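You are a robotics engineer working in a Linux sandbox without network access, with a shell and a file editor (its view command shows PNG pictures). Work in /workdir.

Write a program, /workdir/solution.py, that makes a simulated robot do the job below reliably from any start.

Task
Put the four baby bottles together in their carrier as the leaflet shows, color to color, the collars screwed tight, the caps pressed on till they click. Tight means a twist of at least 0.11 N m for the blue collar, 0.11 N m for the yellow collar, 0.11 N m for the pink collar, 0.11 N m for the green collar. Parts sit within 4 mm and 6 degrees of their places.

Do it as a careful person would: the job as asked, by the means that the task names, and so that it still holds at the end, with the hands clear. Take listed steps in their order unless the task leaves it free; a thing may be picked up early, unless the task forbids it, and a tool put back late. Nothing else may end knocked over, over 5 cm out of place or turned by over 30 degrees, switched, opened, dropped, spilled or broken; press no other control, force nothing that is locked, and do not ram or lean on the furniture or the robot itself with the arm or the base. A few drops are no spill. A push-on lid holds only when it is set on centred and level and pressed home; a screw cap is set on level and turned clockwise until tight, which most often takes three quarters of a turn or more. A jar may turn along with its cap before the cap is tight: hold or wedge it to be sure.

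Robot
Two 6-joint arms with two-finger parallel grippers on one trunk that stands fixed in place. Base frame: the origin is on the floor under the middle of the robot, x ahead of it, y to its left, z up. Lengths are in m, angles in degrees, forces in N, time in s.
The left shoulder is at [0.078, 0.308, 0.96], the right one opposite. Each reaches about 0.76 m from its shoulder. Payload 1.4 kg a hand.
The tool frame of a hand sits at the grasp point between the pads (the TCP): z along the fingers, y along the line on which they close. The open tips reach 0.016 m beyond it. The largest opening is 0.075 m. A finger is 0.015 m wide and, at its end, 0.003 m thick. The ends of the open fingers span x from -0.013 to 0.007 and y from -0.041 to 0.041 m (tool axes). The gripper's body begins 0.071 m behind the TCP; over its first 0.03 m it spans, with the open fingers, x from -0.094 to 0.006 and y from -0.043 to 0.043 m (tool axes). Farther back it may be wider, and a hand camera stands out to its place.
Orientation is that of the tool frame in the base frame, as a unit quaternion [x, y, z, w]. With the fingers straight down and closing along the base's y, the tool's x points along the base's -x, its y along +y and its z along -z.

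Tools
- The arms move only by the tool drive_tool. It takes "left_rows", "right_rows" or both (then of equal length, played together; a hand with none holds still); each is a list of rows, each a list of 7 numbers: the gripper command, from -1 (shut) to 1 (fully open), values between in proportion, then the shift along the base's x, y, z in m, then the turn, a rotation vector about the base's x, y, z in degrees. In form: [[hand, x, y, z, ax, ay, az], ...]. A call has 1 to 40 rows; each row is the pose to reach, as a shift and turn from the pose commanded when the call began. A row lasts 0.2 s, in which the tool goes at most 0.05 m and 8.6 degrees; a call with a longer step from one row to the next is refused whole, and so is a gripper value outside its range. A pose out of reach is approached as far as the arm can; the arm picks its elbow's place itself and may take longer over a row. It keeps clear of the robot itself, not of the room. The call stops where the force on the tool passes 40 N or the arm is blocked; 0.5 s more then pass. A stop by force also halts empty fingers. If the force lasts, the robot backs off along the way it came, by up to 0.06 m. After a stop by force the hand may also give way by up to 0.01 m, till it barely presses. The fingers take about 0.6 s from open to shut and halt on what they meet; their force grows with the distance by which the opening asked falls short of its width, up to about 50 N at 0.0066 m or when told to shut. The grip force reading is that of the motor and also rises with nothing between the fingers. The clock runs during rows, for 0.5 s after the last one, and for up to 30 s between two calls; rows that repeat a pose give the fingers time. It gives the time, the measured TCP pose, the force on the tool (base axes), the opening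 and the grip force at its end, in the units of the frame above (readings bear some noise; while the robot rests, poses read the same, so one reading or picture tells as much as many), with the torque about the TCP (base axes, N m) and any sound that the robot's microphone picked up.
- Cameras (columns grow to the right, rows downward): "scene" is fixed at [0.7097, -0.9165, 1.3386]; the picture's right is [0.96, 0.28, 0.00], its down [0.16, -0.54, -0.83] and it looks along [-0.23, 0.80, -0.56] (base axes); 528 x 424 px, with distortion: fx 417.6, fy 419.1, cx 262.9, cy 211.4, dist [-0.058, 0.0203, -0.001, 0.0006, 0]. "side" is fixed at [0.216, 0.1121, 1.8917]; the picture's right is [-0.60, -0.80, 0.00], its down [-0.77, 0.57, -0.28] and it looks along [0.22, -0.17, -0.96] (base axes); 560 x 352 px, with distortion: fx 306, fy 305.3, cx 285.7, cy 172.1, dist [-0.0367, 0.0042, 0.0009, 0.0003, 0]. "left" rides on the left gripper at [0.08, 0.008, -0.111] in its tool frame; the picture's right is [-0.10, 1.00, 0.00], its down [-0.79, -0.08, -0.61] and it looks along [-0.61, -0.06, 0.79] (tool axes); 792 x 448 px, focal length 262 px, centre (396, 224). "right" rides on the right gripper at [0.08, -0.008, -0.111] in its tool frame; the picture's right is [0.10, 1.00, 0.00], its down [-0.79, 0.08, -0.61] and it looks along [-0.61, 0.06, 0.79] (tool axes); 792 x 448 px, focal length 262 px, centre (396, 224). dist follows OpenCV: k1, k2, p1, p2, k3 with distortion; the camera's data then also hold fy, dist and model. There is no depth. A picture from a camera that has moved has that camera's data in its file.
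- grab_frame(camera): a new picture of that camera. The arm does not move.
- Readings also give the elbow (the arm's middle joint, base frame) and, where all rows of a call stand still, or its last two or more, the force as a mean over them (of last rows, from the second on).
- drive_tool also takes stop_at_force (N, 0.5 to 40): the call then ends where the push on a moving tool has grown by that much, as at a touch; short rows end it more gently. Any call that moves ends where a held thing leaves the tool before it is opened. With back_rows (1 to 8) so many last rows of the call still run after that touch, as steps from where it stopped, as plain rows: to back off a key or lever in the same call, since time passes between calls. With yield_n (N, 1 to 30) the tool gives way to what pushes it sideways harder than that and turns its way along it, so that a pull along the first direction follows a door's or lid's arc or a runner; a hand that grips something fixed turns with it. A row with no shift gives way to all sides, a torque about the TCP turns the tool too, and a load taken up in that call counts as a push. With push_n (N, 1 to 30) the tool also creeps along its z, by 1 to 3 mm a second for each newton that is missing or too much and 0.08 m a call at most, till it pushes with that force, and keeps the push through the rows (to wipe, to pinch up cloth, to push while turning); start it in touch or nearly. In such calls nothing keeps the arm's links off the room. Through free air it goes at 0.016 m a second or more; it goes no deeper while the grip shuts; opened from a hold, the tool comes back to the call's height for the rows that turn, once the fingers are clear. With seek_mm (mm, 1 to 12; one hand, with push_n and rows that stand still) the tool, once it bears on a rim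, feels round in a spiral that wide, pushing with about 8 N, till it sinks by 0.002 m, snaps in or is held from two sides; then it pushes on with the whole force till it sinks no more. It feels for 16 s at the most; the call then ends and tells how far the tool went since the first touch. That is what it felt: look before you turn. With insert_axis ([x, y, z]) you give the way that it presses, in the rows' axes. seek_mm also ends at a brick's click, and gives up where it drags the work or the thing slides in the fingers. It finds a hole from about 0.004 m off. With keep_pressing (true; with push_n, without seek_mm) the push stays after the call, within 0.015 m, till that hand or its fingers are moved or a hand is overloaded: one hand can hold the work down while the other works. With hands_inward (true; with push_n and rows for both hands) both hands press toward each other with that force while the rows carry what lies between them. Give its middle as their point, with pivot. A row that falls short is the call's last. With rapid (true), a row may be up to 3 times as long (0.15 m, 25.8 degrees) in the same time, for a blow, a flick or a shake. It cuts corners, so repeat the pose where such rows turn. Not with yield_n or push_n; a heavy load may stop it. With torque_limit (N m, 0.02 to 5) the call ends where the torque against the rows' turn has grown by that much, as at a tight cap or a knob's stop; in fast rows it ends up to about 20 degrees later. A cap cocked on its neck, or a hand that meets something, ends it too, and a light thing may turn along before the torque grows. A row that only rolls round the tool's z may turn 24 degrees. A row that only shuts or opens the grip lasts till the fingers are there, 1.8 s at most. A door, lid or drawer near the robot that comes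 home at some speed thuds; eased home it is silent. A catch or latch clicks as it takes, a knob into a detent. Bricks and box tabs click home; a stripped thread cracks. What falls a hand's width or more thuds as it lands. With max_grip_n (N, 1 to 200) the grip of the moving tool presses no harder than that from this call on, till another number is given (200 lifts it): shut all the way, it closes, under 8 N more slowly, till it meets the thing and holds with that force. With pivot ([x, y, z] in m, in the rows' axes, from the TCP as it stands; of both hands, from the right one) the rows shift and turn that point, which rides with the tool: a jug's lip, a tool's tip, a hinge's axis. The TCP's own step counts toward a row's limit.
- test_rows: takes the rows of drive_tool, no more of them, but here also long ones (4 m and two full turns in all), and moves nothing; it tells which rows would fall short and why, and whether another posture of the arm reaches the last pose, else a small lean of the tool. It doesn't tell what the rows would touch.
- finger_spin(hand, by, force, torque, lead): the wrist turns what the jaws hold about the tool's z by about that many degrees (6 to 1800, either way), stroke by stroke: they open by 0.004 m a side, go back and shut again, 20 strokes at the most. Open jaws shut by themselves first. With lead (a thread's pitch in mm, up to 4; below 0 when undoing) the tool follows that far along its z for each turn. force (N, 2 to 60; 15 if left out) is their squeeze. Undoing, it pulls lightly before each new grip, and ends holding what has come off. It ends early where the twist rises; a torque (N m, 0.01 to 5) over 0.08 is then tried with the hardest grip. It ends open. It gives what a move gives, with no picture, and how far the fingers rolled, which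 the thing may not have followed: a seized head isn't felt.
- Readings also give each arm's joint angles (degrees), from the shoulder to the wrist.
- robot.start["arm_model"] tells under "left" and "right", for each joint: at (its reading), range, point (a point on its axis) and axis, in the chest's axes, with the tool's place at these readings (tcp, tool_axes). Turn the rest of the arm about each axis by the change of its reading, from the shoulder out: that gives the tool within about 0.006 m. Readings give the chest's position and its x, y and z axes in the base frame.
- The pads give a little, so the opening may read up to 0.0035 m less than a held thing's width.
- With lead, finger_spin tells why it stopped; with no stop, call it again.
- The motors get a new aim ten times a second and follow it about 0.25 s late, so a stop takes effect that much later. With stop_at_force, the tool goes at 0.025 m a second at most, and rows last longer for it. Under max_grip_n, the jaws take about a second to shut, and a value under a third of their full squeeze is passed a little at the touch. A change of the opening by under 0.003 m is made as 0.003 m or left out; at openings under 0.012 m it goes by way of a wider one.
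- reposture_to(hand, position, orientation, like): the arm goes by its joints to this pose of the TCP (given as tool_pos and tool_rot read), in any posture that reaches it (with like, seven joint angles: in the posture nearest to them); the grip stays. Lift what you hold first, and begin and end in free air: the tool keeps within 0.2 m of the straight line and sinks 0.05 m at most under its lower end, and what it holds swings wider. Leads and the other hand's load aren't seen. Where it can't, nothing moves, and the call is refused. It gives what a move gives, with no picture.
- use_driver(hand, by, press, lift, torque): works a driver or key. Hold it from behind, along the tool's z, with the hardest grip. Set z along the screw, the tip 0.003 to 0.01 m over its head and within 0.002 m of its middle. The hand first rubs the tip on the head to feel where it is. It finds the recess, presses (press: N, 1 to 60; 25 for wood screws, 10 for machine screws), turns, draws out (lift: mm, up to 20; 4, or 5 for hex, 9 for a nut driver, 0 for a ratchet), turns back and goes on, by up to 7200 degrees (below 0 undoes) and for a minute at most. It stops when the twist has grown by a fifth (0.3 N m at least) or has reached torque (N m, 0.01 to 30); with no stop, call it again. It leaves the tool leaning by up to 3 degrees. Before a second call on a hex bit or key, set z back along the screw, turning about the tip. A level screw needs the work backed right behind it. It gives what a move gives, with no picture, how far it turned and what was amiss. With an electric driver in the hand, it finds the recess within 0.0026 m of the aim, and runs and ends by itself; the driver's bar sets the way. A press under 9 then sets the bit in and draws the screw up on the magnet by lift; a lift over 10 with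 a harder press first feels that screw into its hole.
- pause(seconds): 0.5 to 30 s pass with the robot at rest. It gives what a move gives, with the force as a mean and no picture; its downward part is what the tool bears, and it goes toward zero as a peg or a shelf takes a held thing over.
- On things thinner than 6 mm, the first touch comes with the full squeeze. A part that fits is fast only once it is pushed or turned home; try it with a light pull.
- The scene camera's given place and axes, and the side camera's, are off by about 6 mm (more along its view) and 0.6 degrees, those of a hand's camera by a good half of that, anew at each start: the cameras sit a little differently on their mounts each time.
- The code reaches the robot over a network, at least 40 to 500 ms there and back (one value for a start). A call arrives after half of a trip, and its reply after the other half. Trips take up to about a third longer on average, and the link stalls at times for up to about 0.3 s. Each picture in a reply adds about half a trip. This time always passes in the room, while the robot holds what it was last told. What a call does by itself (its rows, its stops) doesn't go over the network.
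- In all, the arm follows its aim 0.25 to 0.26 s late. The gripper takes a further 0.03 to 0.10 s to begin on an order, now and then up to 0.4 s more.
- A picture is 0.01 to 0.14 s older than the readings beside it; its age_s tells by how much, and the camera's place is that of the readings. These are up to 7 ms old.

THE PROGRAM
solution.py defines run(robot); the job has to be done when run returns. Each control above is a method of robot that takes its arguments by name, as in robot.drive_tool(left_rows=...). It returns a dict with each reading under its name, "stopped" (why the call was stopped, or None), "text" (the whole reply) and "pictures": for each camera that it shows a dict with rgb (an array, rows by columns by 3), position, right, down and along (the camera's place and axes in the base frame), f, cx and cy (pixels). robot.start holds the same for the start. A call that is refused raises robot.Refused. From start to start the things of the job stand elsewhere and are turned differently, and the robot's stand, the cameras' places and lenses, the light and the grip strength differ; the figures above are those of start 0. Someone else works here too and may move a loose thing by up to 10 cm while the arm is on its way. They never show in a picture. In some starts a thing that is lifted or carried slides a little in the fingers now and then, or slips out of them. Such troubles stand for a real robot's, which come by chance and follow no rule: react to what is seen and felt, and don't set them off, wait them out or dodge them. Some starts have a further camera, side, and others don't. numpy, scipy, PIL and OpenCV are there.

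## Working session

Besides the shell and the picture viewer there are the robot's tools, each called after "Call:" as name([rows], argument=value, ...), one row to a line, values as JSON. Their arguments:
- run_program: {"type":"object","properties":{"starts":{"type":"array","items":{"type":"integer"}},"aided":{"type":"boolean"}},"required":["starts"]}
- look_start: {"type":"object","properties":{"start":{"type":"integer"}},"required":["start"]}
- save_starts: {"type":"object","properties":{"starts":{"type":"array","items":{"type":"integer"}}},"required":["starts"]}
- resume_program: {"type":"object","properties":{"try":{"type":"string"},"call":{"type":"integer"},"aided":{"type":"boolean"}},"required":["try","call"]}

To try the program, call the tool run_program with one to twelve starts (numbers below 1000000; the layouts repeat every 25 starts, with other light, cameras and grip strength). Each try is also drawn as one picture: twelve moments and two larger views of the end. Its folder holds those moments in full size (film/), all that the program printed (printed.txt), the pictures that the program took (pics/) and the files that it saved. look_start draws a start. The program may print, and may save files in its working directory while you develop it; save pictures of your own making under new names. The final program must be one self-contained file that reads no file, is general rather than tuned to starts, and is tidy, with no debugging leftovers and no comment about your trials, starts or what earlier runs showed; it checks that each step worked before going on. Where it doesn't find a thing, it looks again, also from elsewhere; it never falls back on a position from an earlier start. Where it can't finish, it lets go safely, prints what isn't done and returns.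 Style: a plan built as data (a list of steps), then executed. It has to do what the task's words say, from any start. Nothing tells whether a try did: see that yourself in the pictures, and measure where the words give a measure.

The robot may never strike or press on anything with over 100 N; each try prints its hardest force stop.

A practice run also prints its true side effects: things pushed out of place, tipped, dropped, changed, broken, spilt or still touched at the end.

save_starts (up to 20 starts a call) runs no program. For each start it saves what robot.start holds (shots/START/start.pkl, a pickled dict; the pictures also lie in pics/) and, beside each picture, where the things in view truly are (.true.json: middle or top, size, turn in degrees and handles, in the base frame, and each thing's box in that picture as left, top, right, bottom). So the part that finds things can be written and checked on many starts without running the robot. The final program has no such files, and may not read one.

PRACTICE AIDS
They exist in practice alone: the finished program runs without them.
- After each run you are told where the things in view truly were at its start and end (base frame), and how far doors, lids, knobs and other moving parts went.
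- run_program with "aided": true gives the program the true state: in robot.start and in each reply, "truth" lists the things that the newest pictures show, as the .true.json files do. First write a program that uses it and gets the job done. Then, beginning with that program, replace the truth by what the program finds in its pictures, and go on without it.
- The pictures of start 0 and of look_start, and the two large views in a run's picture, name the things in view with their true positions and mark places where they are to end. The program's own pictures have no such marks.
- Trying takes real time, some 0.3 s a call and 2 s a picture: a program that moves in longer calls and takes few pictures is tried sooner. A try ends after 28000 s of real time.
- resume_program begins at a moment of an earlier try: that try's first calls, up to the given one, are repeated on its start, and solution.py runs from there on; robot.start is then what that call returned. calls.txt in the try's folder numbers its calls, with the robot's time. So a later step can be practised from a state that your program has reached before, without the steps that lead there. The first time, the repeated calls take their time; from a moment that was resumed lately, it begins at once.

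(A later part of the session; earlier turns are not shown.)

View /workdir/tmp/m.png

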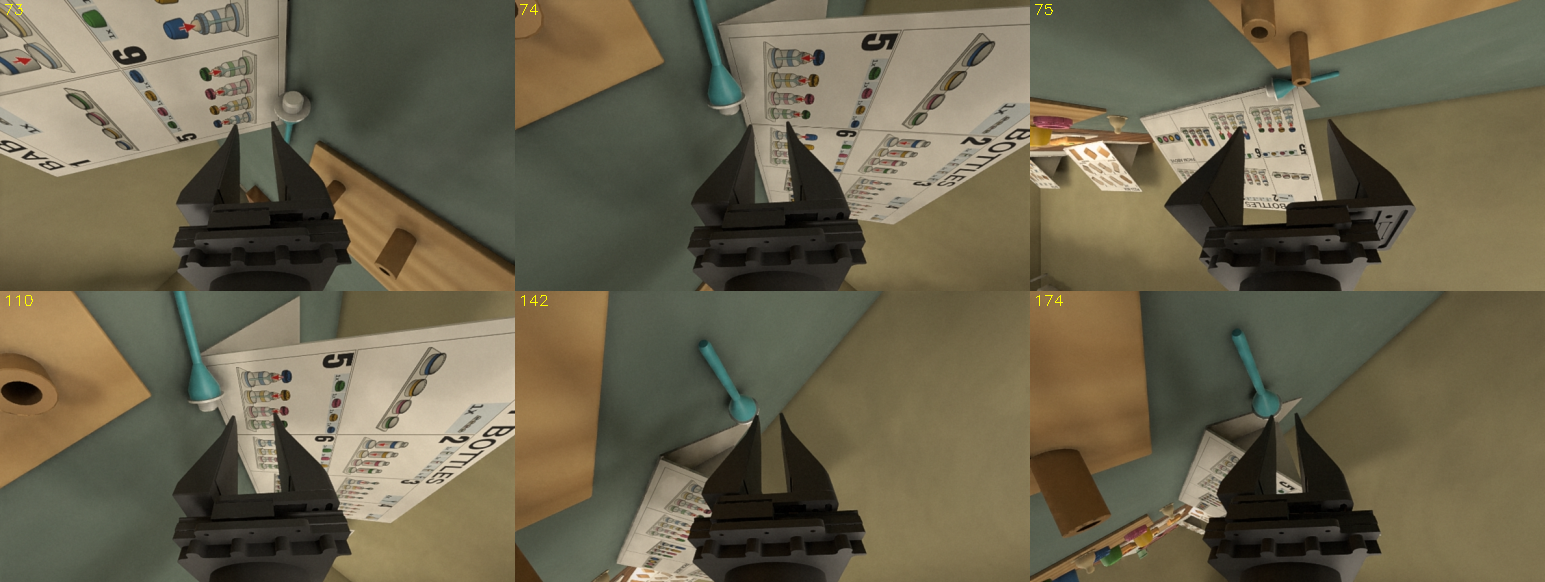

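```bash
cd /workdir; wc -l src/*.py; cat src/i_world.py
```

```text
   176 src/a_base.py
   318 src/b_arm.py
   143 src/c_calib.py
   205 src/d_shapes.py
    11 src/debug.py
   135 src/e_fit.py
   293 src/f_search.py
   166 src/g_plan.py
   286 src/h_moves.py
   283 src/i_world.py
   420 src/j_skills.py
    93 src/k_run.py
     8 src/tmp_mask.py
  2537 total


# ---------------------------------------------------------------- the workplace

TABLE_HEIGHT = 0.74
SEARCH_BOX = np.array([[0.12, -0.66, TABLE_HEIGHT], [0.86, 0.86, TABLE_HEIGHT + 0.136]])
SEARCH_ORDER = (("carrier", "cap"), ("board", "bottle"), ("collar", "tube"), ("nipple",))
PLAIN = {"tube": "teal", "nipple": "beige"}
# Over the bottle's foot (mm): where each part comes to rest, and where it ends once it is screwed or pressed home.
SEATS = {"bottle": (0, 0), "tube": (18.4, 18.4), "nipple": (120, 120), "collar": (113, 107), "cap": (122, 120)}
# How far over its seat a part is clear of the others, and how far over it the last look is taken (mm).
DEPTHS = {"bottle": (34, 34), "tube": (107, 32), "nipple": (20, 19), "collar": (57, 15), "cap": (48, 12)}
WELL_FLOOR = 4 * MM
# The share of a thing's edges that a picture has to bear out; many of a held carrier's are white on white.
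SEEN, FAINTLY_SEEN = 0.33, 0.2
FEW_EDGES = 60


class Workplace(Scene):
    """Knows where the things are, and keeps that up to date from pictures."""

    def __init__(self, arms):
        super().__init__(arms, TABLE_HEIGHT)
        self.carrier, self.boards = Thing("carrier", "white"), [Thing("board", "wood"), Thing("board", "wood")]
        self.parts = [Thing(kind, PLAIN.get(kind, colour)) for kind in PARTS for colour in COLOURS]
        self.things = [self.carrier, *self.boards, *self.parts]
        self.stacks, self.fast = {colour: [] for colour in COLOURS}, set()
        self.floor = self.tabletop = self.cluttered = None

    def seat(self, kind, colour, home=False):
        """Where a part goes in the bottle of a colour."""
        below, depth = self.stacks[colour][:PARTS.index(kind)], DEPTHS[kind][0] * MM
        if kind == "bottle":
            well = self.carrier.shape.places[COLOURS.index(colour)]
            return Spot(shift(*well + WELL_FLOOR * UP), [self.carrier], depth)
        return Spot(shift(z=SEATS[kind][home] * MM), below + [self.carrier], depth)

    def spot_of(self, thing):
        """Where a thing lies: in the open, or on one of the bottles."""
        for stack in self.stacks.values():
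            if stack and thing not in stack and np.hypot(*(thing.middle - stack[0].middle)[:2]) < 0.02:
                return Spot(invert(stack[0].pose) @ thing.pose, stack + [self.carrier])
        return Spot(thing.pose)

    def loose(self, kind, colour):
        """The parts that could go into the bottle of a colour next."""
        return [part for part in self.parts if part.kind == kind and part.colour == PLAIN.get(kind, colour)
                and not any(part in stack for stack in self.stacks.values())]

    def riders(self, thing):
        if thing is self.carrier:
            return [part for stack in self.stacks.values() for part in stack]
        return next((stack[1:] for stack in self.stacks.values() if stack[:1] == [thing]), [])

    def move(self, thing, pose):
        for rider in self.riders(thing):
            rider.pose = rigid(pose @ invert(thing.pose) @ rider.pose)
        thing.pose = rigid(pose)

    def ground_under(self, points):
        """The height of the table or a board under points."""
        ground = np.full(len(points), self.table)
        for board in self.boards:
            if board.pose is not None:
                over = (np.abs(apply(invert(board.pose), points)[:, :2]) < board.shape.half[:2]).all(1)
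                ground[over] += 2 * board.shape.half[2]
        return ground

    def height_of(self, thing, pose):
        """How far a thing at a pose would float over the ground."""
        points = apply(pose, thing.shape.surface(3 * MM)[0])
        return (points[:, 2] - self.ground_under(points)).min() if thing.kind in PARTS else pose[2, 3] - self.table

    def grounded(self, thing):
        """A thing's pose, put right by how it can rest: set down if it nearly does, and straight on flat ground."""
        pose, middle = thing.pose, shift(*thing.shape.middle)
        points = apply(pose, thing.shape.surface(6 * MM)[0])
        propped = thing.kind in PARTS and (np.ptp(self.ground_under(points)) > 0
                                           or self.distances(points, self.standing(thing))[0].min() < 2 * MM)
        change = min((tilt * DEG - thing.tilt for tilt in (0, LYING.get(thing.kind, 0), 180)), key=abs)
        if abs(change) * thing.shape.reach < (1.5 if propped else 12) * MM:
            pose = nudged(pose @ middle, rotvec=change * unit(np.cross(UP, pose[:3, 2]))) @ invert(middle)
        height = self.height_of(thing, pose)
        lowest, highest = (-2 * MM, 4 * MM) if propped else (-12 * MM, 8 * MM)
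        return nudged(pose, -max(height, lowest) * UP) if -12 * MM < height < highest else pose

    def set_down(self, thing):
        self.move(thing, self.grounded(thing))

    def on_floor(self, picture, points):
        """The values of a map of the floor at points."""
        cells = np.round((points[..., :2] - self.floor[0, 0, :2]) / Votes.CELL).astype(int)
        return picture[cells[..., 1].clip(0, picture.shape[0] - 1), cells[..., 0].clip(0, picture.shape[1] - 1)]

    def floor_room(self, mover, boards=False):
        """Maps of the distance to the nearest thing, and to the nearest edge of the table or a board."""
        things, edges = np.ones_like(self.tabletop), cv2.erode(self.tabletop, np.ones((5, 5)))
        things[(np.abs(self.floor[..., :2]) < PLATFORM[:2] + 0.03).all(-1) | self.cluttered] = 0
        for thing in self.standing(mover, *self.riders(mover)):
            points = apply(thing.pose, thing.shape.surface(6 * MM)[0])
            outline = cv2.convexHull(np.round((points - self.floor[0, 0])[:, :2] / Votes.CELL).astype(np.int32))
            if thing.kind == "board":
                cv2.drawContours(edges, [outline], 0, 0, cv2.FILLED if boards else 1)
            else:
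                cv2.fillConvexPoly(things, outline, 0)
        return [cv2.distanceTransform(free, cv2.DIST_L2, 5) * Votes.CELL for free in (things, edges)]

    def learn_room(self, views, points):
        """Note the tabletop, the leaflet and whatever else stands about, from the first survey."""
        for arm in self.arms:
            arm.palette = learn_palette([view for view in views if view.arm is arm], self.table)
        votes = Votes(views, SEARCH_BOX[0], SEARCH_BOX[1] - 0.132 * UP)
        bare = cv2.morphologyEx(np.uint8(votes.share[TABLE, 0] > 55), cv2.MORPH_OPEN, np.ones((4, 4)))
        self.floor = votes.floor
        self.tabletop = cv2.fillConvexPoly(np.zeros_like(bare), cv2.convexHull(cv2.findNonZero(bare)), 1)
        self.locate(views)
        self.things = [thing for thing in self.things if thing.kind != "leaflet"]
        self.things.append(leaflet_among(points, self.table, views))
        apart, ground = self.distances(points, self.standing())
        for arm in self.arms:
            apart = np.minimum(apart, KDTree(arm_balls(arm.root, arm.parked, FULL_OPEN)[0]).query(points)[0] - 0.06)
        points = points[(apart > 0.025) & (ground > 0.02) & (points[:, 0] > PLATFORM[0] + 0.03)]
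        crowded = KDTree(points).query_ball_point(points, 0.05, return_length=True) >= 4
        self.clutter = KDTree(np.r_[points[crowded], np.zeros((1, 3))])
        self.cluttered = self.clutter.query(self.floor + 0.03 * UP, distance_upper_bound=0.04)[0] < 1

    def hints(self, thing):
        """Poses off the ground at which a part may be."""
        pegs = [peg.pose for peg in self.standing() if peg.kind == "peg" and thing.kind == "tube"]
        return pegs + [self.seat(thing.kind, colour).pose for colour, stack in self.stacks.items()
                       if PARTS[len(stack):][:1] == (thing.kind,) and self.carrier.pose is not None]

    def find(self, things, votes, effort):
        """Search for things that look alike; those that are not borne out stay lost."""
        allowed = cv2.dilate(self.tabletop, np.ones((11, 11))) > 0
        trials = [replace(thing) for thing in things]
        search(trials, votes, self.standing(*things, *self.riders(things[0])), allowed, self.hints(things[0]), effort)
        for thing, trial in zip(things, trials):
            if trial.pose is not None and trial.worth > (SURE if thing.kind in PARTS and effort == 1 else 0.2):
                thing.pose = trial.pose if thing.pose is None else thing.pose
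                self.move(thing, trial.pose)
                if thing.kind not in PARTS:
                    self.set_down(thing)

    def locate(self, views):
        """Search the views for the things whose places are not known."""
        known = self.standing()
        for effort, kinds in product((1, 3), SEARCH_ORDER):
            lost = [thing for thing in self.things if thing.pose is None and thing.kind in kinds]
            votes = Votes(views, *SEARCH_BOX, self.standing()) if lost else None
            for _, alike in groupby(lost, key=str):
                alike = list(alike)
                self.find(alike, votes, effort)
                if alike[0].kind == "board" and alike[0].pose is not None:
                    self.things = [thing for thing in self.things if thing.kind != "peg"]
                    self.things += pegs_on([b for b in self.boards if b.pose is not None], views, self.standing())
        for part in self.standing(*known):
            if part.kind in PARTS:
                self.set_down(part)

    def refit(self, thing, views):
        """Fit a thing anew to views from several sides; returns whether they bear it out."""
        worth, pose = polished(thing, thing.pose, views, self.standing())
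        found = worth > (0.3 if thing.kind in PARTS else 0.2)
        if found:
            self.move(thing, pose)
            self.set_down(thing)
        return found

    def review(self, views):
        """Check the known things against new views, and search for those that are gone."""
        if self.carrier.pose is not None and not self.refit(self.carrier, views):
            self.find([self.carrier], Votes(views, *SEARCH_BOX), 3)
        for colour, stack in self.stacks.items():
            while stack and not self.sits(stack[-1], colour, views, 1.5):
                stack.pop()
        for thing in self.standing(self.carrier, *self.riders(self.carrier)):
            if thing.kind in (*PARTS, "board") and not self.refit(thing, views):
                thing.pose = None
        self.locate(views)
        for kind, (colour, stack) in product(PARTS, self.stacks.items()):
            if len(stack) == PARTS.index(kind) and self.carrier.pose is not None:
                seat = self.seat(kind, colour).pose
                stack += [part for part in self.loose(kind, colour) if part.pose is not None
                          and np.linalg.norm((part.pose - seat)[:3, 3]) < 0.01 and self.sits(part, colour, views)][:1]
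        self.fast &= set(self.riders(self.carrier))

    def fit(self, thing, views, leeway, moves):
        """The best fit of a thing with its riders; if the first is poor, more set out from other poses."""
        others = self.standing() + [arm.load for arm in self.arms if arm.load]
        riders, middle, best, worth = self.riders(thing), shift(*thing.shape.middle), None, -np.inf
        others = [other for other in others if other is not thing and other not in riders]
        for move in [np.zeros(6), *moves]:
            motion = nudged(thing.pose @ middle, move[:3], move[3:]) @ invert(thing.pose @ middle)
            members = [replace(member, pose=motion @ member.pose) for member in [thing, *riders]]
            fit = fit_edges(members[0], views, others, leeway, 4, 9, members[1:])
            fit.support *= fit.edges / (fit.edges + 8)
            distance = np.linalg.norm(apply(fit.pose, thing.shape.middle) - thing.middle)
            doubt = min(distance / (7 * MM), 1) / np.sqrt(fit.edges + 1)
            if fit.support - doubt > worth + 0.02:
                best, worth = fit, fit.support - doubt
            if best.support > (0.6 if thing.kind == "tube" else 0.5):
                break
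        return best

    def shown(self, thing, views):
        """How many edge points of a thing and its riders the views would show."""
        others = self.standing() + [arm.load for arm in self.arms if arm.load]
        return sum(len(joint_contour(view, thing, self.riders(thing), others)[0]) for view in views)

    def sight(self, thing, views, gone=SEEN):
        """Correct a standing thing's pose from near views; returns how well they bear it out (0 if it is hidden)."""
        if self.shown(thing, views) < FEW_EDGES:
            return 0.0
        upright, middle = thing.tilt < 2.5 * DEG, shift(*thing.shape.middle)
        if upright:
            self.move(thing, nudged(thing.pose @ middle, rotvec=np.cross(thing.pose[:3, 2], UP)) @ invert(middle))
        tilt = (0.3 if upright else 2.5) * DEG
        moves = [[size * np.cos(angle), size * np.sin(angle), 0, 0, 0, 0]
                 for size in (3.5 * MM, 7 * MM) for angle in np.arange(6) * 60 * DEG + 150 * size]
        fit = self.fit(thing, views, [2.5 * MM, 2.5 * MM, 1 * MM, tilt, tilt, 2.5 * DEG], moves)
        if fit.support < gone:
            raise Failed(f"the {thing} is not where it was")
        if fit.support >= SEEN:
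            self.move(thing, fit.pose)
        return fit.support

    def sight_load(self, arm, view):
        """Correct how a hand holds its load, which may have slid or swung between the pads.

        A small change along the camera's ray is as likely the picture's error, and is taken only in part."""
        axes = np.kron(np.eye(2), view.tool[:3, :3])
        leeway = axes @ np.diag([3 * MM, 1 * MM, 3 * MM, 2 * DEG, 6 * DEG, 2 * DEG]) ** 2 @ axes.T
        arm.load.pose = view.tool @ arm.hold
        lever = apply(arm.hold, arm.load.shape.middle)
        slips = np.random.default_rng(0).normal(0, np.geomspace(0.5, 4, 90)[:, None] * [3 * MM, 3 * MM, 7 * DEG])
        moves = [axes @ np.r_[[x, 0, z] + np.cross([0, swing, 0], lever), 0, swing, 0] for x, z, swing in slips]
        fit = self.fit(arm.load, [view], leeway, moves)
        if fit.support < (FAINTLY_SEEN if arm.load is self.carrier else SEEN):
            raise Failed(f"the {arm.load} does not show in the fingers as it should")
        seen, expected = (apply(pose, arm.load.shape.middle) for pose in (fit.pose, view.tool @ arm.first_hold))
        ray = unit(seen - view.eye)
        depth = (expected - seen) @ ray
        arm.load.pose = nudged(fit.pose, 0.6 * ray * depth / (1 + (depth / (4.5 * MM)) ** 4))
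        arm.hold = invert(view.tool) @ arm.load.pose

    def sits(self, part, colour, views, leniency=1.0):
        """Whether the views show a part on its seat; if so, it is taken to be just there."""
        low, high = SEATS[part.kind][1] * MM, SEATS[part.kind][part in self.fast] * MM
        base = self.seat(part.kind, colour).base[0]
        self.sight(base, best_views(base, views, self.standing(*self.riders(base)), 4), gone=0)
        seat, others = self.seat(part.kind, colour, True).pose, self.standing(part)
        trials = [replace(part, pose=seat @ shift(z=rise)) for rise in np.arange(0, high - low + MM, 3 * MM)]
        views = best_views(trials[0], views, others, 6)
        fit = max((fit_edges(trial, views, others, [2 * MM] * 3 + [3 * DEG] * 3, 3, 9) for trial in trials),
                  key=attrgetter("support"))
        miss = apply(invert(seat) @ fit.pose, part.shape.middle) - part.shape.middle
        rise = np.clip(miss[2], 0, high - low)
        play = np.array([4.5, 4.5, 3] if part.kind == "bottle" else [3, 3, 3]) * MM
        error = max(*np.abs(miss - rise * UP) / play, angle_between(fit.pose[:3, 2], seat[:3, 2]) / (5 * DEG))
        if fit.edges < FEW_EDGES or fit.support * leniency < SEEN or error > leniency:
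            return False
        part.pose = seat @ shift(*miss[:2] * (part.kind == "bottle"), rise)
        return True

    def viewpoints(self, arm, thing):
        """Poses from which a hand's camera sees a thing well, the handiest first, each from a new side."""
        heading = np.arctan2(*(thing.middle - arm.root[:3, 3])[1::-1]) / DEG
        poses = np.array([tool_pose((0, 0, 0), heading + swing, lean, roll)
                          for swing, lean, roll in product((0, -40, 40), (10, 30, 50), (0, -50, 50))])
        cameras = poses @ arm.mount
        rays = cameras[:, :3, :3] @ unit([0, -0.35, 1])
        poses[:, :3, 3] = thing.middle - (0.22 + thing.shape.reach) * rays - cameras[:, :3, 3]
        q, costs = reach_costs(self, arm, poses, 4 * MM)
        costs += np.where(self.travel_room(arm, q, FULL_OPEN) > 0.015, np.abs(rays[:, 2] + 0.7), np.inf)
        points = apply(thing.pose, thing.shape.surface(thing.shape.reach / 2)[0])
        for k in np.flatnonzero(np.isfinite(costs)):
            eye = (poses[k] @ arm.mount)[:3, 3]
            costs[k] += 4 * sum(blocked(other, eye, points, 0).mean() for other in self.standing(thing)
                                if other.kind in PARTS and other not in self.riders(thing))
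        while np.isfinite(costs).any():
            yield poses[costs.argmin()]
            costs[rays @ rays[costs.argmin()] > np.cos(25 * DEG)] = np.inf
```

```bash
cd /workdir; cat src/f_search.py; cat ed.py; cat t67.py
```

```text
# ---------------------------------------------------------------- colours

COLOURS = ("blue", "yellow", "pink", "green")
# From and to of log(red / green), log(blue / green) and log brightness, all against the table; scatter.
PALETTE = {
    "table": ((-0.01, -0.02, -0.9), (0.01, 0.02, 0.35), 0.03),
    "white": ((0.13, -0.02, -0.5), (0.07, 0.10, 0.8), 0.028),
    "wood": ((0.31, -0.25, -0.9), (0.38, -0.38, 0.35), 0.024),
    "beige": ((0.19, -0.15, -0.6), (0.28, -0.30, 0.5), 0.022),
    "teal": ((-0.2, 0.03, -0.9), (-0.6, 0.12, 0.4), 0.06),
    "blue": ((-0.1, 0.28, -1.1), (-0.55, 0.55, 0.3), 0.06),
    "yellow": ((0.29, -0.5, -1.2), (0.42, -1.8, 0.4), 0.05),
    "pink": ((0.42, 0.12, -0.9), (0.85, 0.26, 0.4), 0.06),
    "green": ((-0.17, -0.28, -1.2), (-0.45, -0.75, 0.2), 0.07),
}
PAINTS = list(PALETTE)
TABLE, WHITE, WOOD, BEIGE = range(4)
OTHER, UNSEEN = len(PAINTS), len(PAINTS) + 1
LOG_LEVELS = np.log(np.arange(256, dtype=np.float32) + 4)


def colour_cells(rgb):
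    """Index of each colour in a table over hue and brightness."""
    red, green, blue = np.moveaxis(LOG_LEVELS[rgb], -1, 0)
    return (np.clip((red - green + 1.2) * 40, 0, 99).astype(int),
            np.clip((blue - green + 2.4) * 40, 0, 139).astype(int),
            np.clip((np.maximum(np.maximum(red, green), blue) - 2.5) * 8, 0, 24).astype(int))


def learn_palette(views, table_height):
    """A camera's table from colour to paint, balanced on the colour in which it shows the tabletop."""
    grid = np.stack(np.meshgrid(np.arange(0.22, 0.7, 0.02), np.arange(-0.5, 0.8, 0.02), table_height), -1)
    grid, seen = grid.reshape(-1, 3), []
    for view in views:
        near = in_sight(view, grid) & (np.linalg.norm(grid - view.eye, axis=1) < 0.55)
        seen.append(LOG_LEVELS[sample(view.rgb, view.project(grid)[None])[0, near]])
    seen = np.concatenate(seen)
    hues, hue = seen[:, ::2] - seen[:, 1:2], np.array([-0.1, -0.12])
    for width in (0.2, 0.12, 0.08, 0.05, 0.05):
        table = np.linalg.norm(hues - hue, axis=1) < width
        hue = np.median(hues[table], 0)
    random, likely = np.random.default_rng(0), []
    for low, high, scatter in PALETTE.values():
        share = random.random((60000, 2))[:, [0, 0, 1]]
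        red, blue, bright = (low + share * np.subtract(high, low) + random.normal(
            0, [scatter, scatter, 0.15], share.shape)).T
        levels = np.c_[red, 0 * red, blue] + (bright - (red + blue) / 3)[:, None] + np.median(seen[table], 0)
        rgb = np.clip(np.exp(levels) - 4 + random.normal(0, 0.8, levels.shape), 0, 255).astype(np.uint8)
        counts = np.zeros((100, 140, 25), np.float32)
        np.add.at(counts, colour_cells(rgb), 1)
        likely.append(gaussian_filter(counts, (0.7, 0.7, 0.3)))
    return np.argmax(likely + [np.full_like(likely[0], 0.08)], 0).astype(np.uint8)


def paints_in(view):
    """The paint that each pixel shows."""
    if "paints" not in view.cache:
        paints = view.arm.palette[colour_cells(cv2.GaussianBlur(view.rgb, (0, 0), 0.7))]
        paints[own_hand_mask(view, 3) > 0] = UNSEEN
        view.cache["paints"] = paints
    return view.cache["paints"]


def painted_skin(thing, spacing):
    """Surface points (the thing's axes), their normals and their paints."""
    points, normals = thing.shape.surface(spacing)
    height, own = points[:, 2], PAINTS.index(thing.colour)
    paints = np.full(len(points), own)
    if thing.kind == "bottle":
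        paints[(height < 67.6 * MM) | (height > 86.2 * MM)] = WHITE
    elif thing.kind == "tube":
        paints[height > 96 * MM] = WHITE
    elif thing.kind == "carrier":
        well = np.abs(points[:, :1] - thing.shape.places[:, 0]).argmin(1)
        outward = ((points - thing.shape.places[well]) * normals)[:, :2].sum(1) > 0.02
        stripe = outward & (height > 23 * MM) & (height < 33 * MM)
        paints[stripe] = np.array([PAINTS.index(colour) for colour in COLOURS])[well[stripe]]
    return points, normals, paints


def paint_match(thing, views, others):
    """How well the pictures show a thing's paints where they should (0 to 1), and on how many points."""
    points, normals, paints = painted_skin(thing, thing.shape.reach / 12)
    points, normals = apply(thing.pose, points), normals @ thing.pose[:3, :3].T
    hits, counts = np.zeros(UNSEEN), np.zeros(UNSEEN)
    for view in views:
        seen = (unit(view.eye - points) * normals).sum(1) > 0.3
        seen[seen] = in_sight(view, points[seen], in_the_way(view, thing, others))
        seen[seen] = ~blocked(thing, view.eye, points[seen], -0.3 * MM)
        columns, rows = np.round(view.project(points[seen])).astype(int).T
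        shown, due = paints_in(view)[rows, columns], paints[seen]
        hits += np.bincount(due, (shown == due) | (shown == BEIGE) & (due == WOOD), UNSEEN)
        counts += np.bincount(paints[seen], minlength=UNSEEN)
    weights = np.minimum(counts, 8)
    shares = np.log(hits / np.maximum(counts, 1) + 0.01)
    return float(np.exp(shares @ weights / weights.sum())) if weights.any() else 0.0, int(counts.sum())


# ---------------------------------------------------------------- searching

# How each kind may rest: its tilt from upright, in how many headings to try that, and at how many places.
RESTS = {"bottle": ((0, 1, 6), (90, 48, 3), (180, 1, 1)), "tube": ((0, 1, 3), (80, 48, 8), (88, 48, 8)),
         "nipple": ((0, 1, 14), (24, 8, 12), (108, 16, 4)), "collar": ((0, 1, 2), (18, 8, 2), (90, 12, 1), (180, 1, 1)),
         "cap": ((0, 1, 2), (15, 8, 1), (92, 16, 1), (180, 1, 1)), "carrier": ((0, 120, 3),), "board": ((0, 120, 4),)}
SURE = 0.36


class Votes:
    """For each paint, the share of the views that show it at each cell of a box, past the known things."""

    CELL = 4 * MM

    def __init__(self, views, low, high, known=()):
        self.views, self.low = views, np.asarray(low, float)
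        nx, ny, nz = np.ceil((high - self.low) / self.CELL).astype(int)
        counts = np.zeros((UNSEEN, nz, ny, nx), np.uint8)
        self.floor = self.low + self.CELL * np.stack(np.meshgrid(np.arange(nx), np.arange(ny), 0), -1)[:, :, 0]
        for view in views:
            picture = paints_in(view).copy()
            for thing in known:
                points = apply(thing.pose, thing.shape.surface(6 * MM)[0])
                if thing.kind in PARTS and ((points - view.eye) @ view.pose[:3, 2]).min() > 0.02:
                    cv2.fillConvexPoly(picture, cv2.convexHull(view.project(points).astype(np.int32)), UNSEEN)
            camera = np.array([[view.focal, 0, view.centre[0]], [0, view.focal, view.centre[1]], [0, 0, 1]])
            camera = camera @ invert(view.pose)[:3] @ shift(*self.low) * ([self.CELL] * 3 + [1])
            nearness = np.clip(0.3 / np.linalg.norm(self.floor - view.eye, axis=2), 0, 1) ** 2
            weight = (nearness * (255 // len(views))).astype(np.uint8)
            weight *= (self.floor - view.eye) @ view.pose[:3, 2] > 0.05
            for level in range(nz):
                plane = np.c_[camera[:, :2], camera[:, 3] + level * camera[:, 2]]
                paints = cv2.warpPerspective(picture, plane, (nx, ny), borderValue=UNSEEN,
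                                             flags=cv2.INTER_NEAREST | cv2.WARP_INVERSE_MAP)
                counts[:, level] += (paints == np.arange(UNSEEN, dtype=np.uint8)[:, None, None]) * weight
        scale = 100 / (counts.sum(0, dtype=np.uint8) + np.float32(1 + 0.3 * (255 // len(views))))
        counts[WOOD] += counts[BEIGE]
        self.share = np.array([count * scale for count in counts[:OTHER]], np.uint8)

    def matches(self, thing, tilt, headings, levels, allowed):
        """Poses at which a thing's paints fit the votes, best first; it rests on one of the lowest levels."""
        points, normals, paints = painted_skin(thing, min(thing.shape.reach / 5, 0.015))
        rest = turn(1, tilt * DEG) @ shift(*-thing.shape.middle)
        rest[2, 3] -= apply(rest, points)[:, 2].min() if thing.kind in PARTS else rest[2, 3]
        outside = points + 9 * MM * normals
        beside = (np.abs(normals @ rest[2, :3]) < 0.7) & (thing.shape.distance(outside) > 6 * MM)
        if thing.kind == "board":
            points, outside, paints = (points - 7 * MM * normals)[beside], outside[beside], paints[beside]
            beside = beside[beside]
        random, probes, pad = np.random.default_rng(0), [], int(thing.shape.reach / self.CELL) + 5
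        for paint in set(paints):
            own, count = paints == paint, {"board": 80, "carrier": 20}.get(thing.kind, 40)
            votes = np.pad(self.share[paint], ((0, 2 * pad), (pad, pad), (pad, pad))).astype(np.int16)
            around = outside[own & beside if (own & beside).any() else own]
            probes.append((votes, random.choice(points[own], count), random.choice(around, count),
                           15 if paint == WHITE and thing.kind == "tube" else 3))
        ny, nx = allowed.shape

        def summed(votes, points):
            total = np.zeros((levels, ny, nx), np.int16)
            for x, y, z in np.maximum(np.round(points / self.CELL).astype(int) + [pad, pad, 0], 0):
                total += votes[z:z + levels, y:y + ny, x:x + nx]
            return total / np.float32(len(points))

        best, which = np.zeros((levels, ny, nx), np.float32), np.zeros((levels, ny, nx), np.uint8)
        poses = turn(2, np.arange(headings) * 2 * np.pi / headings) @ rest
        for k, pose in enumerate(poses):
            score = np.prod([(summed(votes, apply(pose, on)) - 0.7 * summed(votes, apply(pose, off))).clip(0) + base
                             for votes, on, off, base in probes], axis=0)
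            which[score > best] = k
            best = np.maximum(best, score)
        best[:, ~allowed], apart = 0, 30 if thing.kind == "board" else 4
        while best.max() > 0:
            z, y, x = np.unravel_index(best.argmax(), best.shape)
            yield shift(*self.floor[y, x] + z * self.CELL * UP) @ poses[which[z, y, x]]
            best[:, max(y - apart, 0):y + apart + 1, max(x - apart, 0):x + apart + 1] = 0


def best_views(thing, views, others, count):
    """The views that show a thing best."""
    points = apply(thing.pose, thing.shape.surface(thing.shape.reach / 2)[0])
    views = sorted(views, key=lambda view: np.linalg.norm(view.eye - thing.middle))[:2 * count + 4]
    worth = [in_sight(view, points, in_the_way(view, thing, others)).mean() ** 2
             / np.linalg.norm(view.eye - thing.middle) for view in views]
    return [views[k] for k in np.argsort(worth)[::-1][:count] if worth[k] > 0]


def overlaps(thing, others):
    """Whether a thing would take the place of one of the others."""
    points = apply(thing.pose, thing.shape.surface(thing.shape.reach / 4)[0])
    for other in others:
        apart = np.linalg.norm(other.middle - thing.middle)
        if other.kind in ("board", "peg", "leaflet"):
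            if other.kind == thing.kind and apart < 0.2:
                return True
        elif apart < 0.02 or (other.shape.distance(apply(invert(other.pose), points)) < -1.5 * MM).mean() > 0.06:
            return True
    return False


def lifted(thing, pose, others):
    """A pose, raised until the thing does not reach into a board."""
    points, rise = apply(pose, thing.shape.surface(6 * MM)[0]), 0.0
    for board in others:
        if board.kind == "board" and thing.kind in PARTS:
            local = apply(invert(board.pose), points)
            over = (np.abs(local[:, :2]) < board.shape.half[:2] - 4 * MM).all(1)
            rise = max(rise, 2 * board.shape.half[2] - local[over, 2].min(initial=1))
    return nudged(pose, rise * UP)


def judged(thing, pose, views, others, slack):
    """How well edges and paints bear out a pose after fitting it, and that fitted pose."""
    trial = Thing(thing.kind, thing.colour, pose)
    others = [other for other in others if other is not thing]
    rise, tilt = (5 * MM, 8 * DEG) if thing.kind in PARTS else (1 * MM, 0.2 * DEG)
    fit = fit_edges(trial, views, others, [5 * MM, 5 * MM, rise, tilt, tilt, 8 * DEG], slack, 9)
    trial.pose = fit.pose
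    paint = paint_match(trial, views, others)[0]
    paint = 0.3 + 0.7 * paint if thing.kind == "nipple" else paint
    return fit.support * fit.edges / (fit.edges + 25) * paint, fit.pose


def polished(thing, pose, views, others):
    """The best of several fits that set out near a pose."""
    random, middle, loose = np.random.default_rng(0), shift(*thing.shape.middle), thing.kind in PARTS
    views = best_views(Thing(thing.kind, thing.colour, pose), views, [o for o in others if o is not thing], 8)
    best = judged(thing, pose, views, others, 4)
    for k in range(14):
        if k >= 2 and best[0] > (0.55, 0.42, 0.3)[k // 5]:
            break
        move = random.normal(0, (1.5 + k / 3) * MM, 3) * [1, 1, 0.5 * loose]
        spin = random.normal(0, 4 * MM / thing.shape.reach, 3) * [loose, loose, 1]
        if k % 4 == 0 and best[1][2, 2] > 0.8:
            move, spin = move * (k > 0), np.cross(best[1][:3, 2], UP)
        start = lifted(thing, nudged(best[1] @ middle, move, spin) @ invert(middle), others)
        best = max(best, judged(thing, start, views, others, 3), key=itemgetter(0))
    return best


def search(things, votes, others, allowed, hints, effort):
    """Give things that look alike their likeliest poses, and note how well each is borne out."""
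    thing, others = things[0], list(others)

    def free(pose):
        return not overlaps(Thing(thing.kind, thing.colour, pose), others)

    poses = list(filter(free, hints))
    for tilt, headings, places in RESTS[thing.kind]:
        matches = votes.matches(thing, tilt, headings, 3 if thing.kind in PARTS else 1, allowed)
        matches = (lifted(thing, pose, others) for pose in islice(matches, 40 * effort))
        poses += islice(filter(free, matches), places * effort)
    found = [judged(thing, pose, best_views(Thing(thing.kind, thing.colour, pose), votes.views, others, 5), others, 4)
             for pose in poses]
    for thing in things:
        found = sorted((fit for fit in found if free(fit[1])), key=itemgetter(0), reverse=True)
        rivals = found[:1 if found and found[0][0] > SURE else 1 + effort]
        thing.worth, thing.pose = max((polished(thing, pose, votes.views, others) for _, pose in rivals),
                                      key=itemgetter(0), default=(0.0, None))
        if thing.pose is None:
            break
        others.append(thing)


def pegs_on(boards, views, others):
    """The row of pegs, on whichever side of a board the pictures show it."""
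    def worth(pegs):
        return sum(fit_edges(peg, best_views(peg, views, others, 4), others, [1.5 * MM] * 3 + [DEG] * 3, 2, 3).support
                   for peg in pegs)

    return max(([Thing("peg", "wood", pose) for pose in board.pose @ turn(2, angle) @ PEG_PLACES]
                for board in boards for angle in (0, np.pi)), key=worth)


def leaflet_among(points, table, views):
    """The leaflet: the largest sloping plane of scene points in front of the robot."""
    points = points[(points[:, 0] > 0.45) & (np.abs(points[:, 1]) < 0.45) & (points[:, 2] > table + 0.015)]
    if len(points) < 40:
        raise Failed("the leaflet is not in sight")
    a, b, c = points[np.random.default_rng(0).integers(len(points), size=(3, 300))]
    normals = unit(np.cross(b - a, c - a))
    near = np.abs(normals @ points.T - (normals * a).sum(1, keepdims=True)) < 3 * MM
    points = points[near[(near.sum(1) * (np.abs(normals[:, 2]) > 0.2)).argmax()]]
    normal = np.linalg.svd(points - points.mean(0), full_matrices=False)[2][2]
    normal *= np.sign(normal[2])
    across = unit(np.cross(UP, normal))
    axes = np.c_[across, np.cross(normal, across), normal]
    leaflet = Thing("leaflet", "white", pose_of(points.mean(0), rotvec_of(axes)))
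    side = np.percentile(apply(invert(leaflet.pose), points)[:, 0], (0.5, 99.5)).mean()
    leaflet.pose = leaflet.pose @ shift(side, (table - leaflet.pose[2, 3]) / leaflet.pose[2, 1] + 0.15, -2 * MM)
    leeway = [3 * MM, 15 * MM, 3 * MM] + [0.3 * DEG] * 3
    leaflet.pose = fit_edges(leaflet, best_views(leaflet, views, [], 10), [], leeway, 7, 12).pose
    return leaflet
def sub(f,a,b,n=1):
    s=open(f'src/{f}.py').read(); assert s.count(a)>=1,(f,a); assert n==0 or s.count(a)==n,(f,a,s.count(a)); open(f'src/{f}.py','w').write(s.replace(a,b))
def between(f,a,b,new):
    s=open(f'src/{f}.py').read(); i=s.index(a); j=s.index(b,i) if b else len(s); open(f'src/{f}.py','w').write(s[:i]+new+s[j:])
from ck import *
from lib import *
import time
run='035_start217'; H=load(run,769); W=H.world; V=views(run,H,range(180,208)); cap=W.loose('cap','yellow')[0]; seat=W.seat('cap','yellow').pose; O=W.standing()
res=[]; t0=time.time()
for tilt in (0,12,24):
  for hd in np.arange(0,360,45)[:1 if tilt==0 else 8]:
    for rise in (0,4):
        pose=seat@turn(2,hd*DEG)@shift(z=rise*MM)@turn(1,tilt*DEG)
        w,p=judged(cap,pose,best_views(Thing('cap','yellow',pose),V,O,5),O,4); m=invert(seat)@p
        res.append((round(w,2),tilt,hd,rise,overlaps(Thing('cap','yellow',pose),O),overlaps(Thing('cap','yellow',p),O),m[:3,3]*1e3,round(angle_between(m[:3,2],UP)/DEG),round(np.arctan2(m[1,2],m[0,2])/DEG),p))
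print(time.time()-t0)
res.sort(key=lambda r:-r[0])
for r in res[:14]: print(*r[:-1])
w,p=polished(cap,res[0][-1],V,O); m=invert(seat)@p; print(w,m[:3,3]*1e3,angle_between(m[:3,2],UP)/DEG,np.arctan2(m[1,2],m[0,2])/DEG,overlaps(Thing('cap','yellow',p),O))
cap.pose=p; overlay(views(run,H,[176,178,179])+best_views(cap,V,O,5),[cap,*W.stacks['yellow'][::3]],cap.middle,'tmp/m.png')
```

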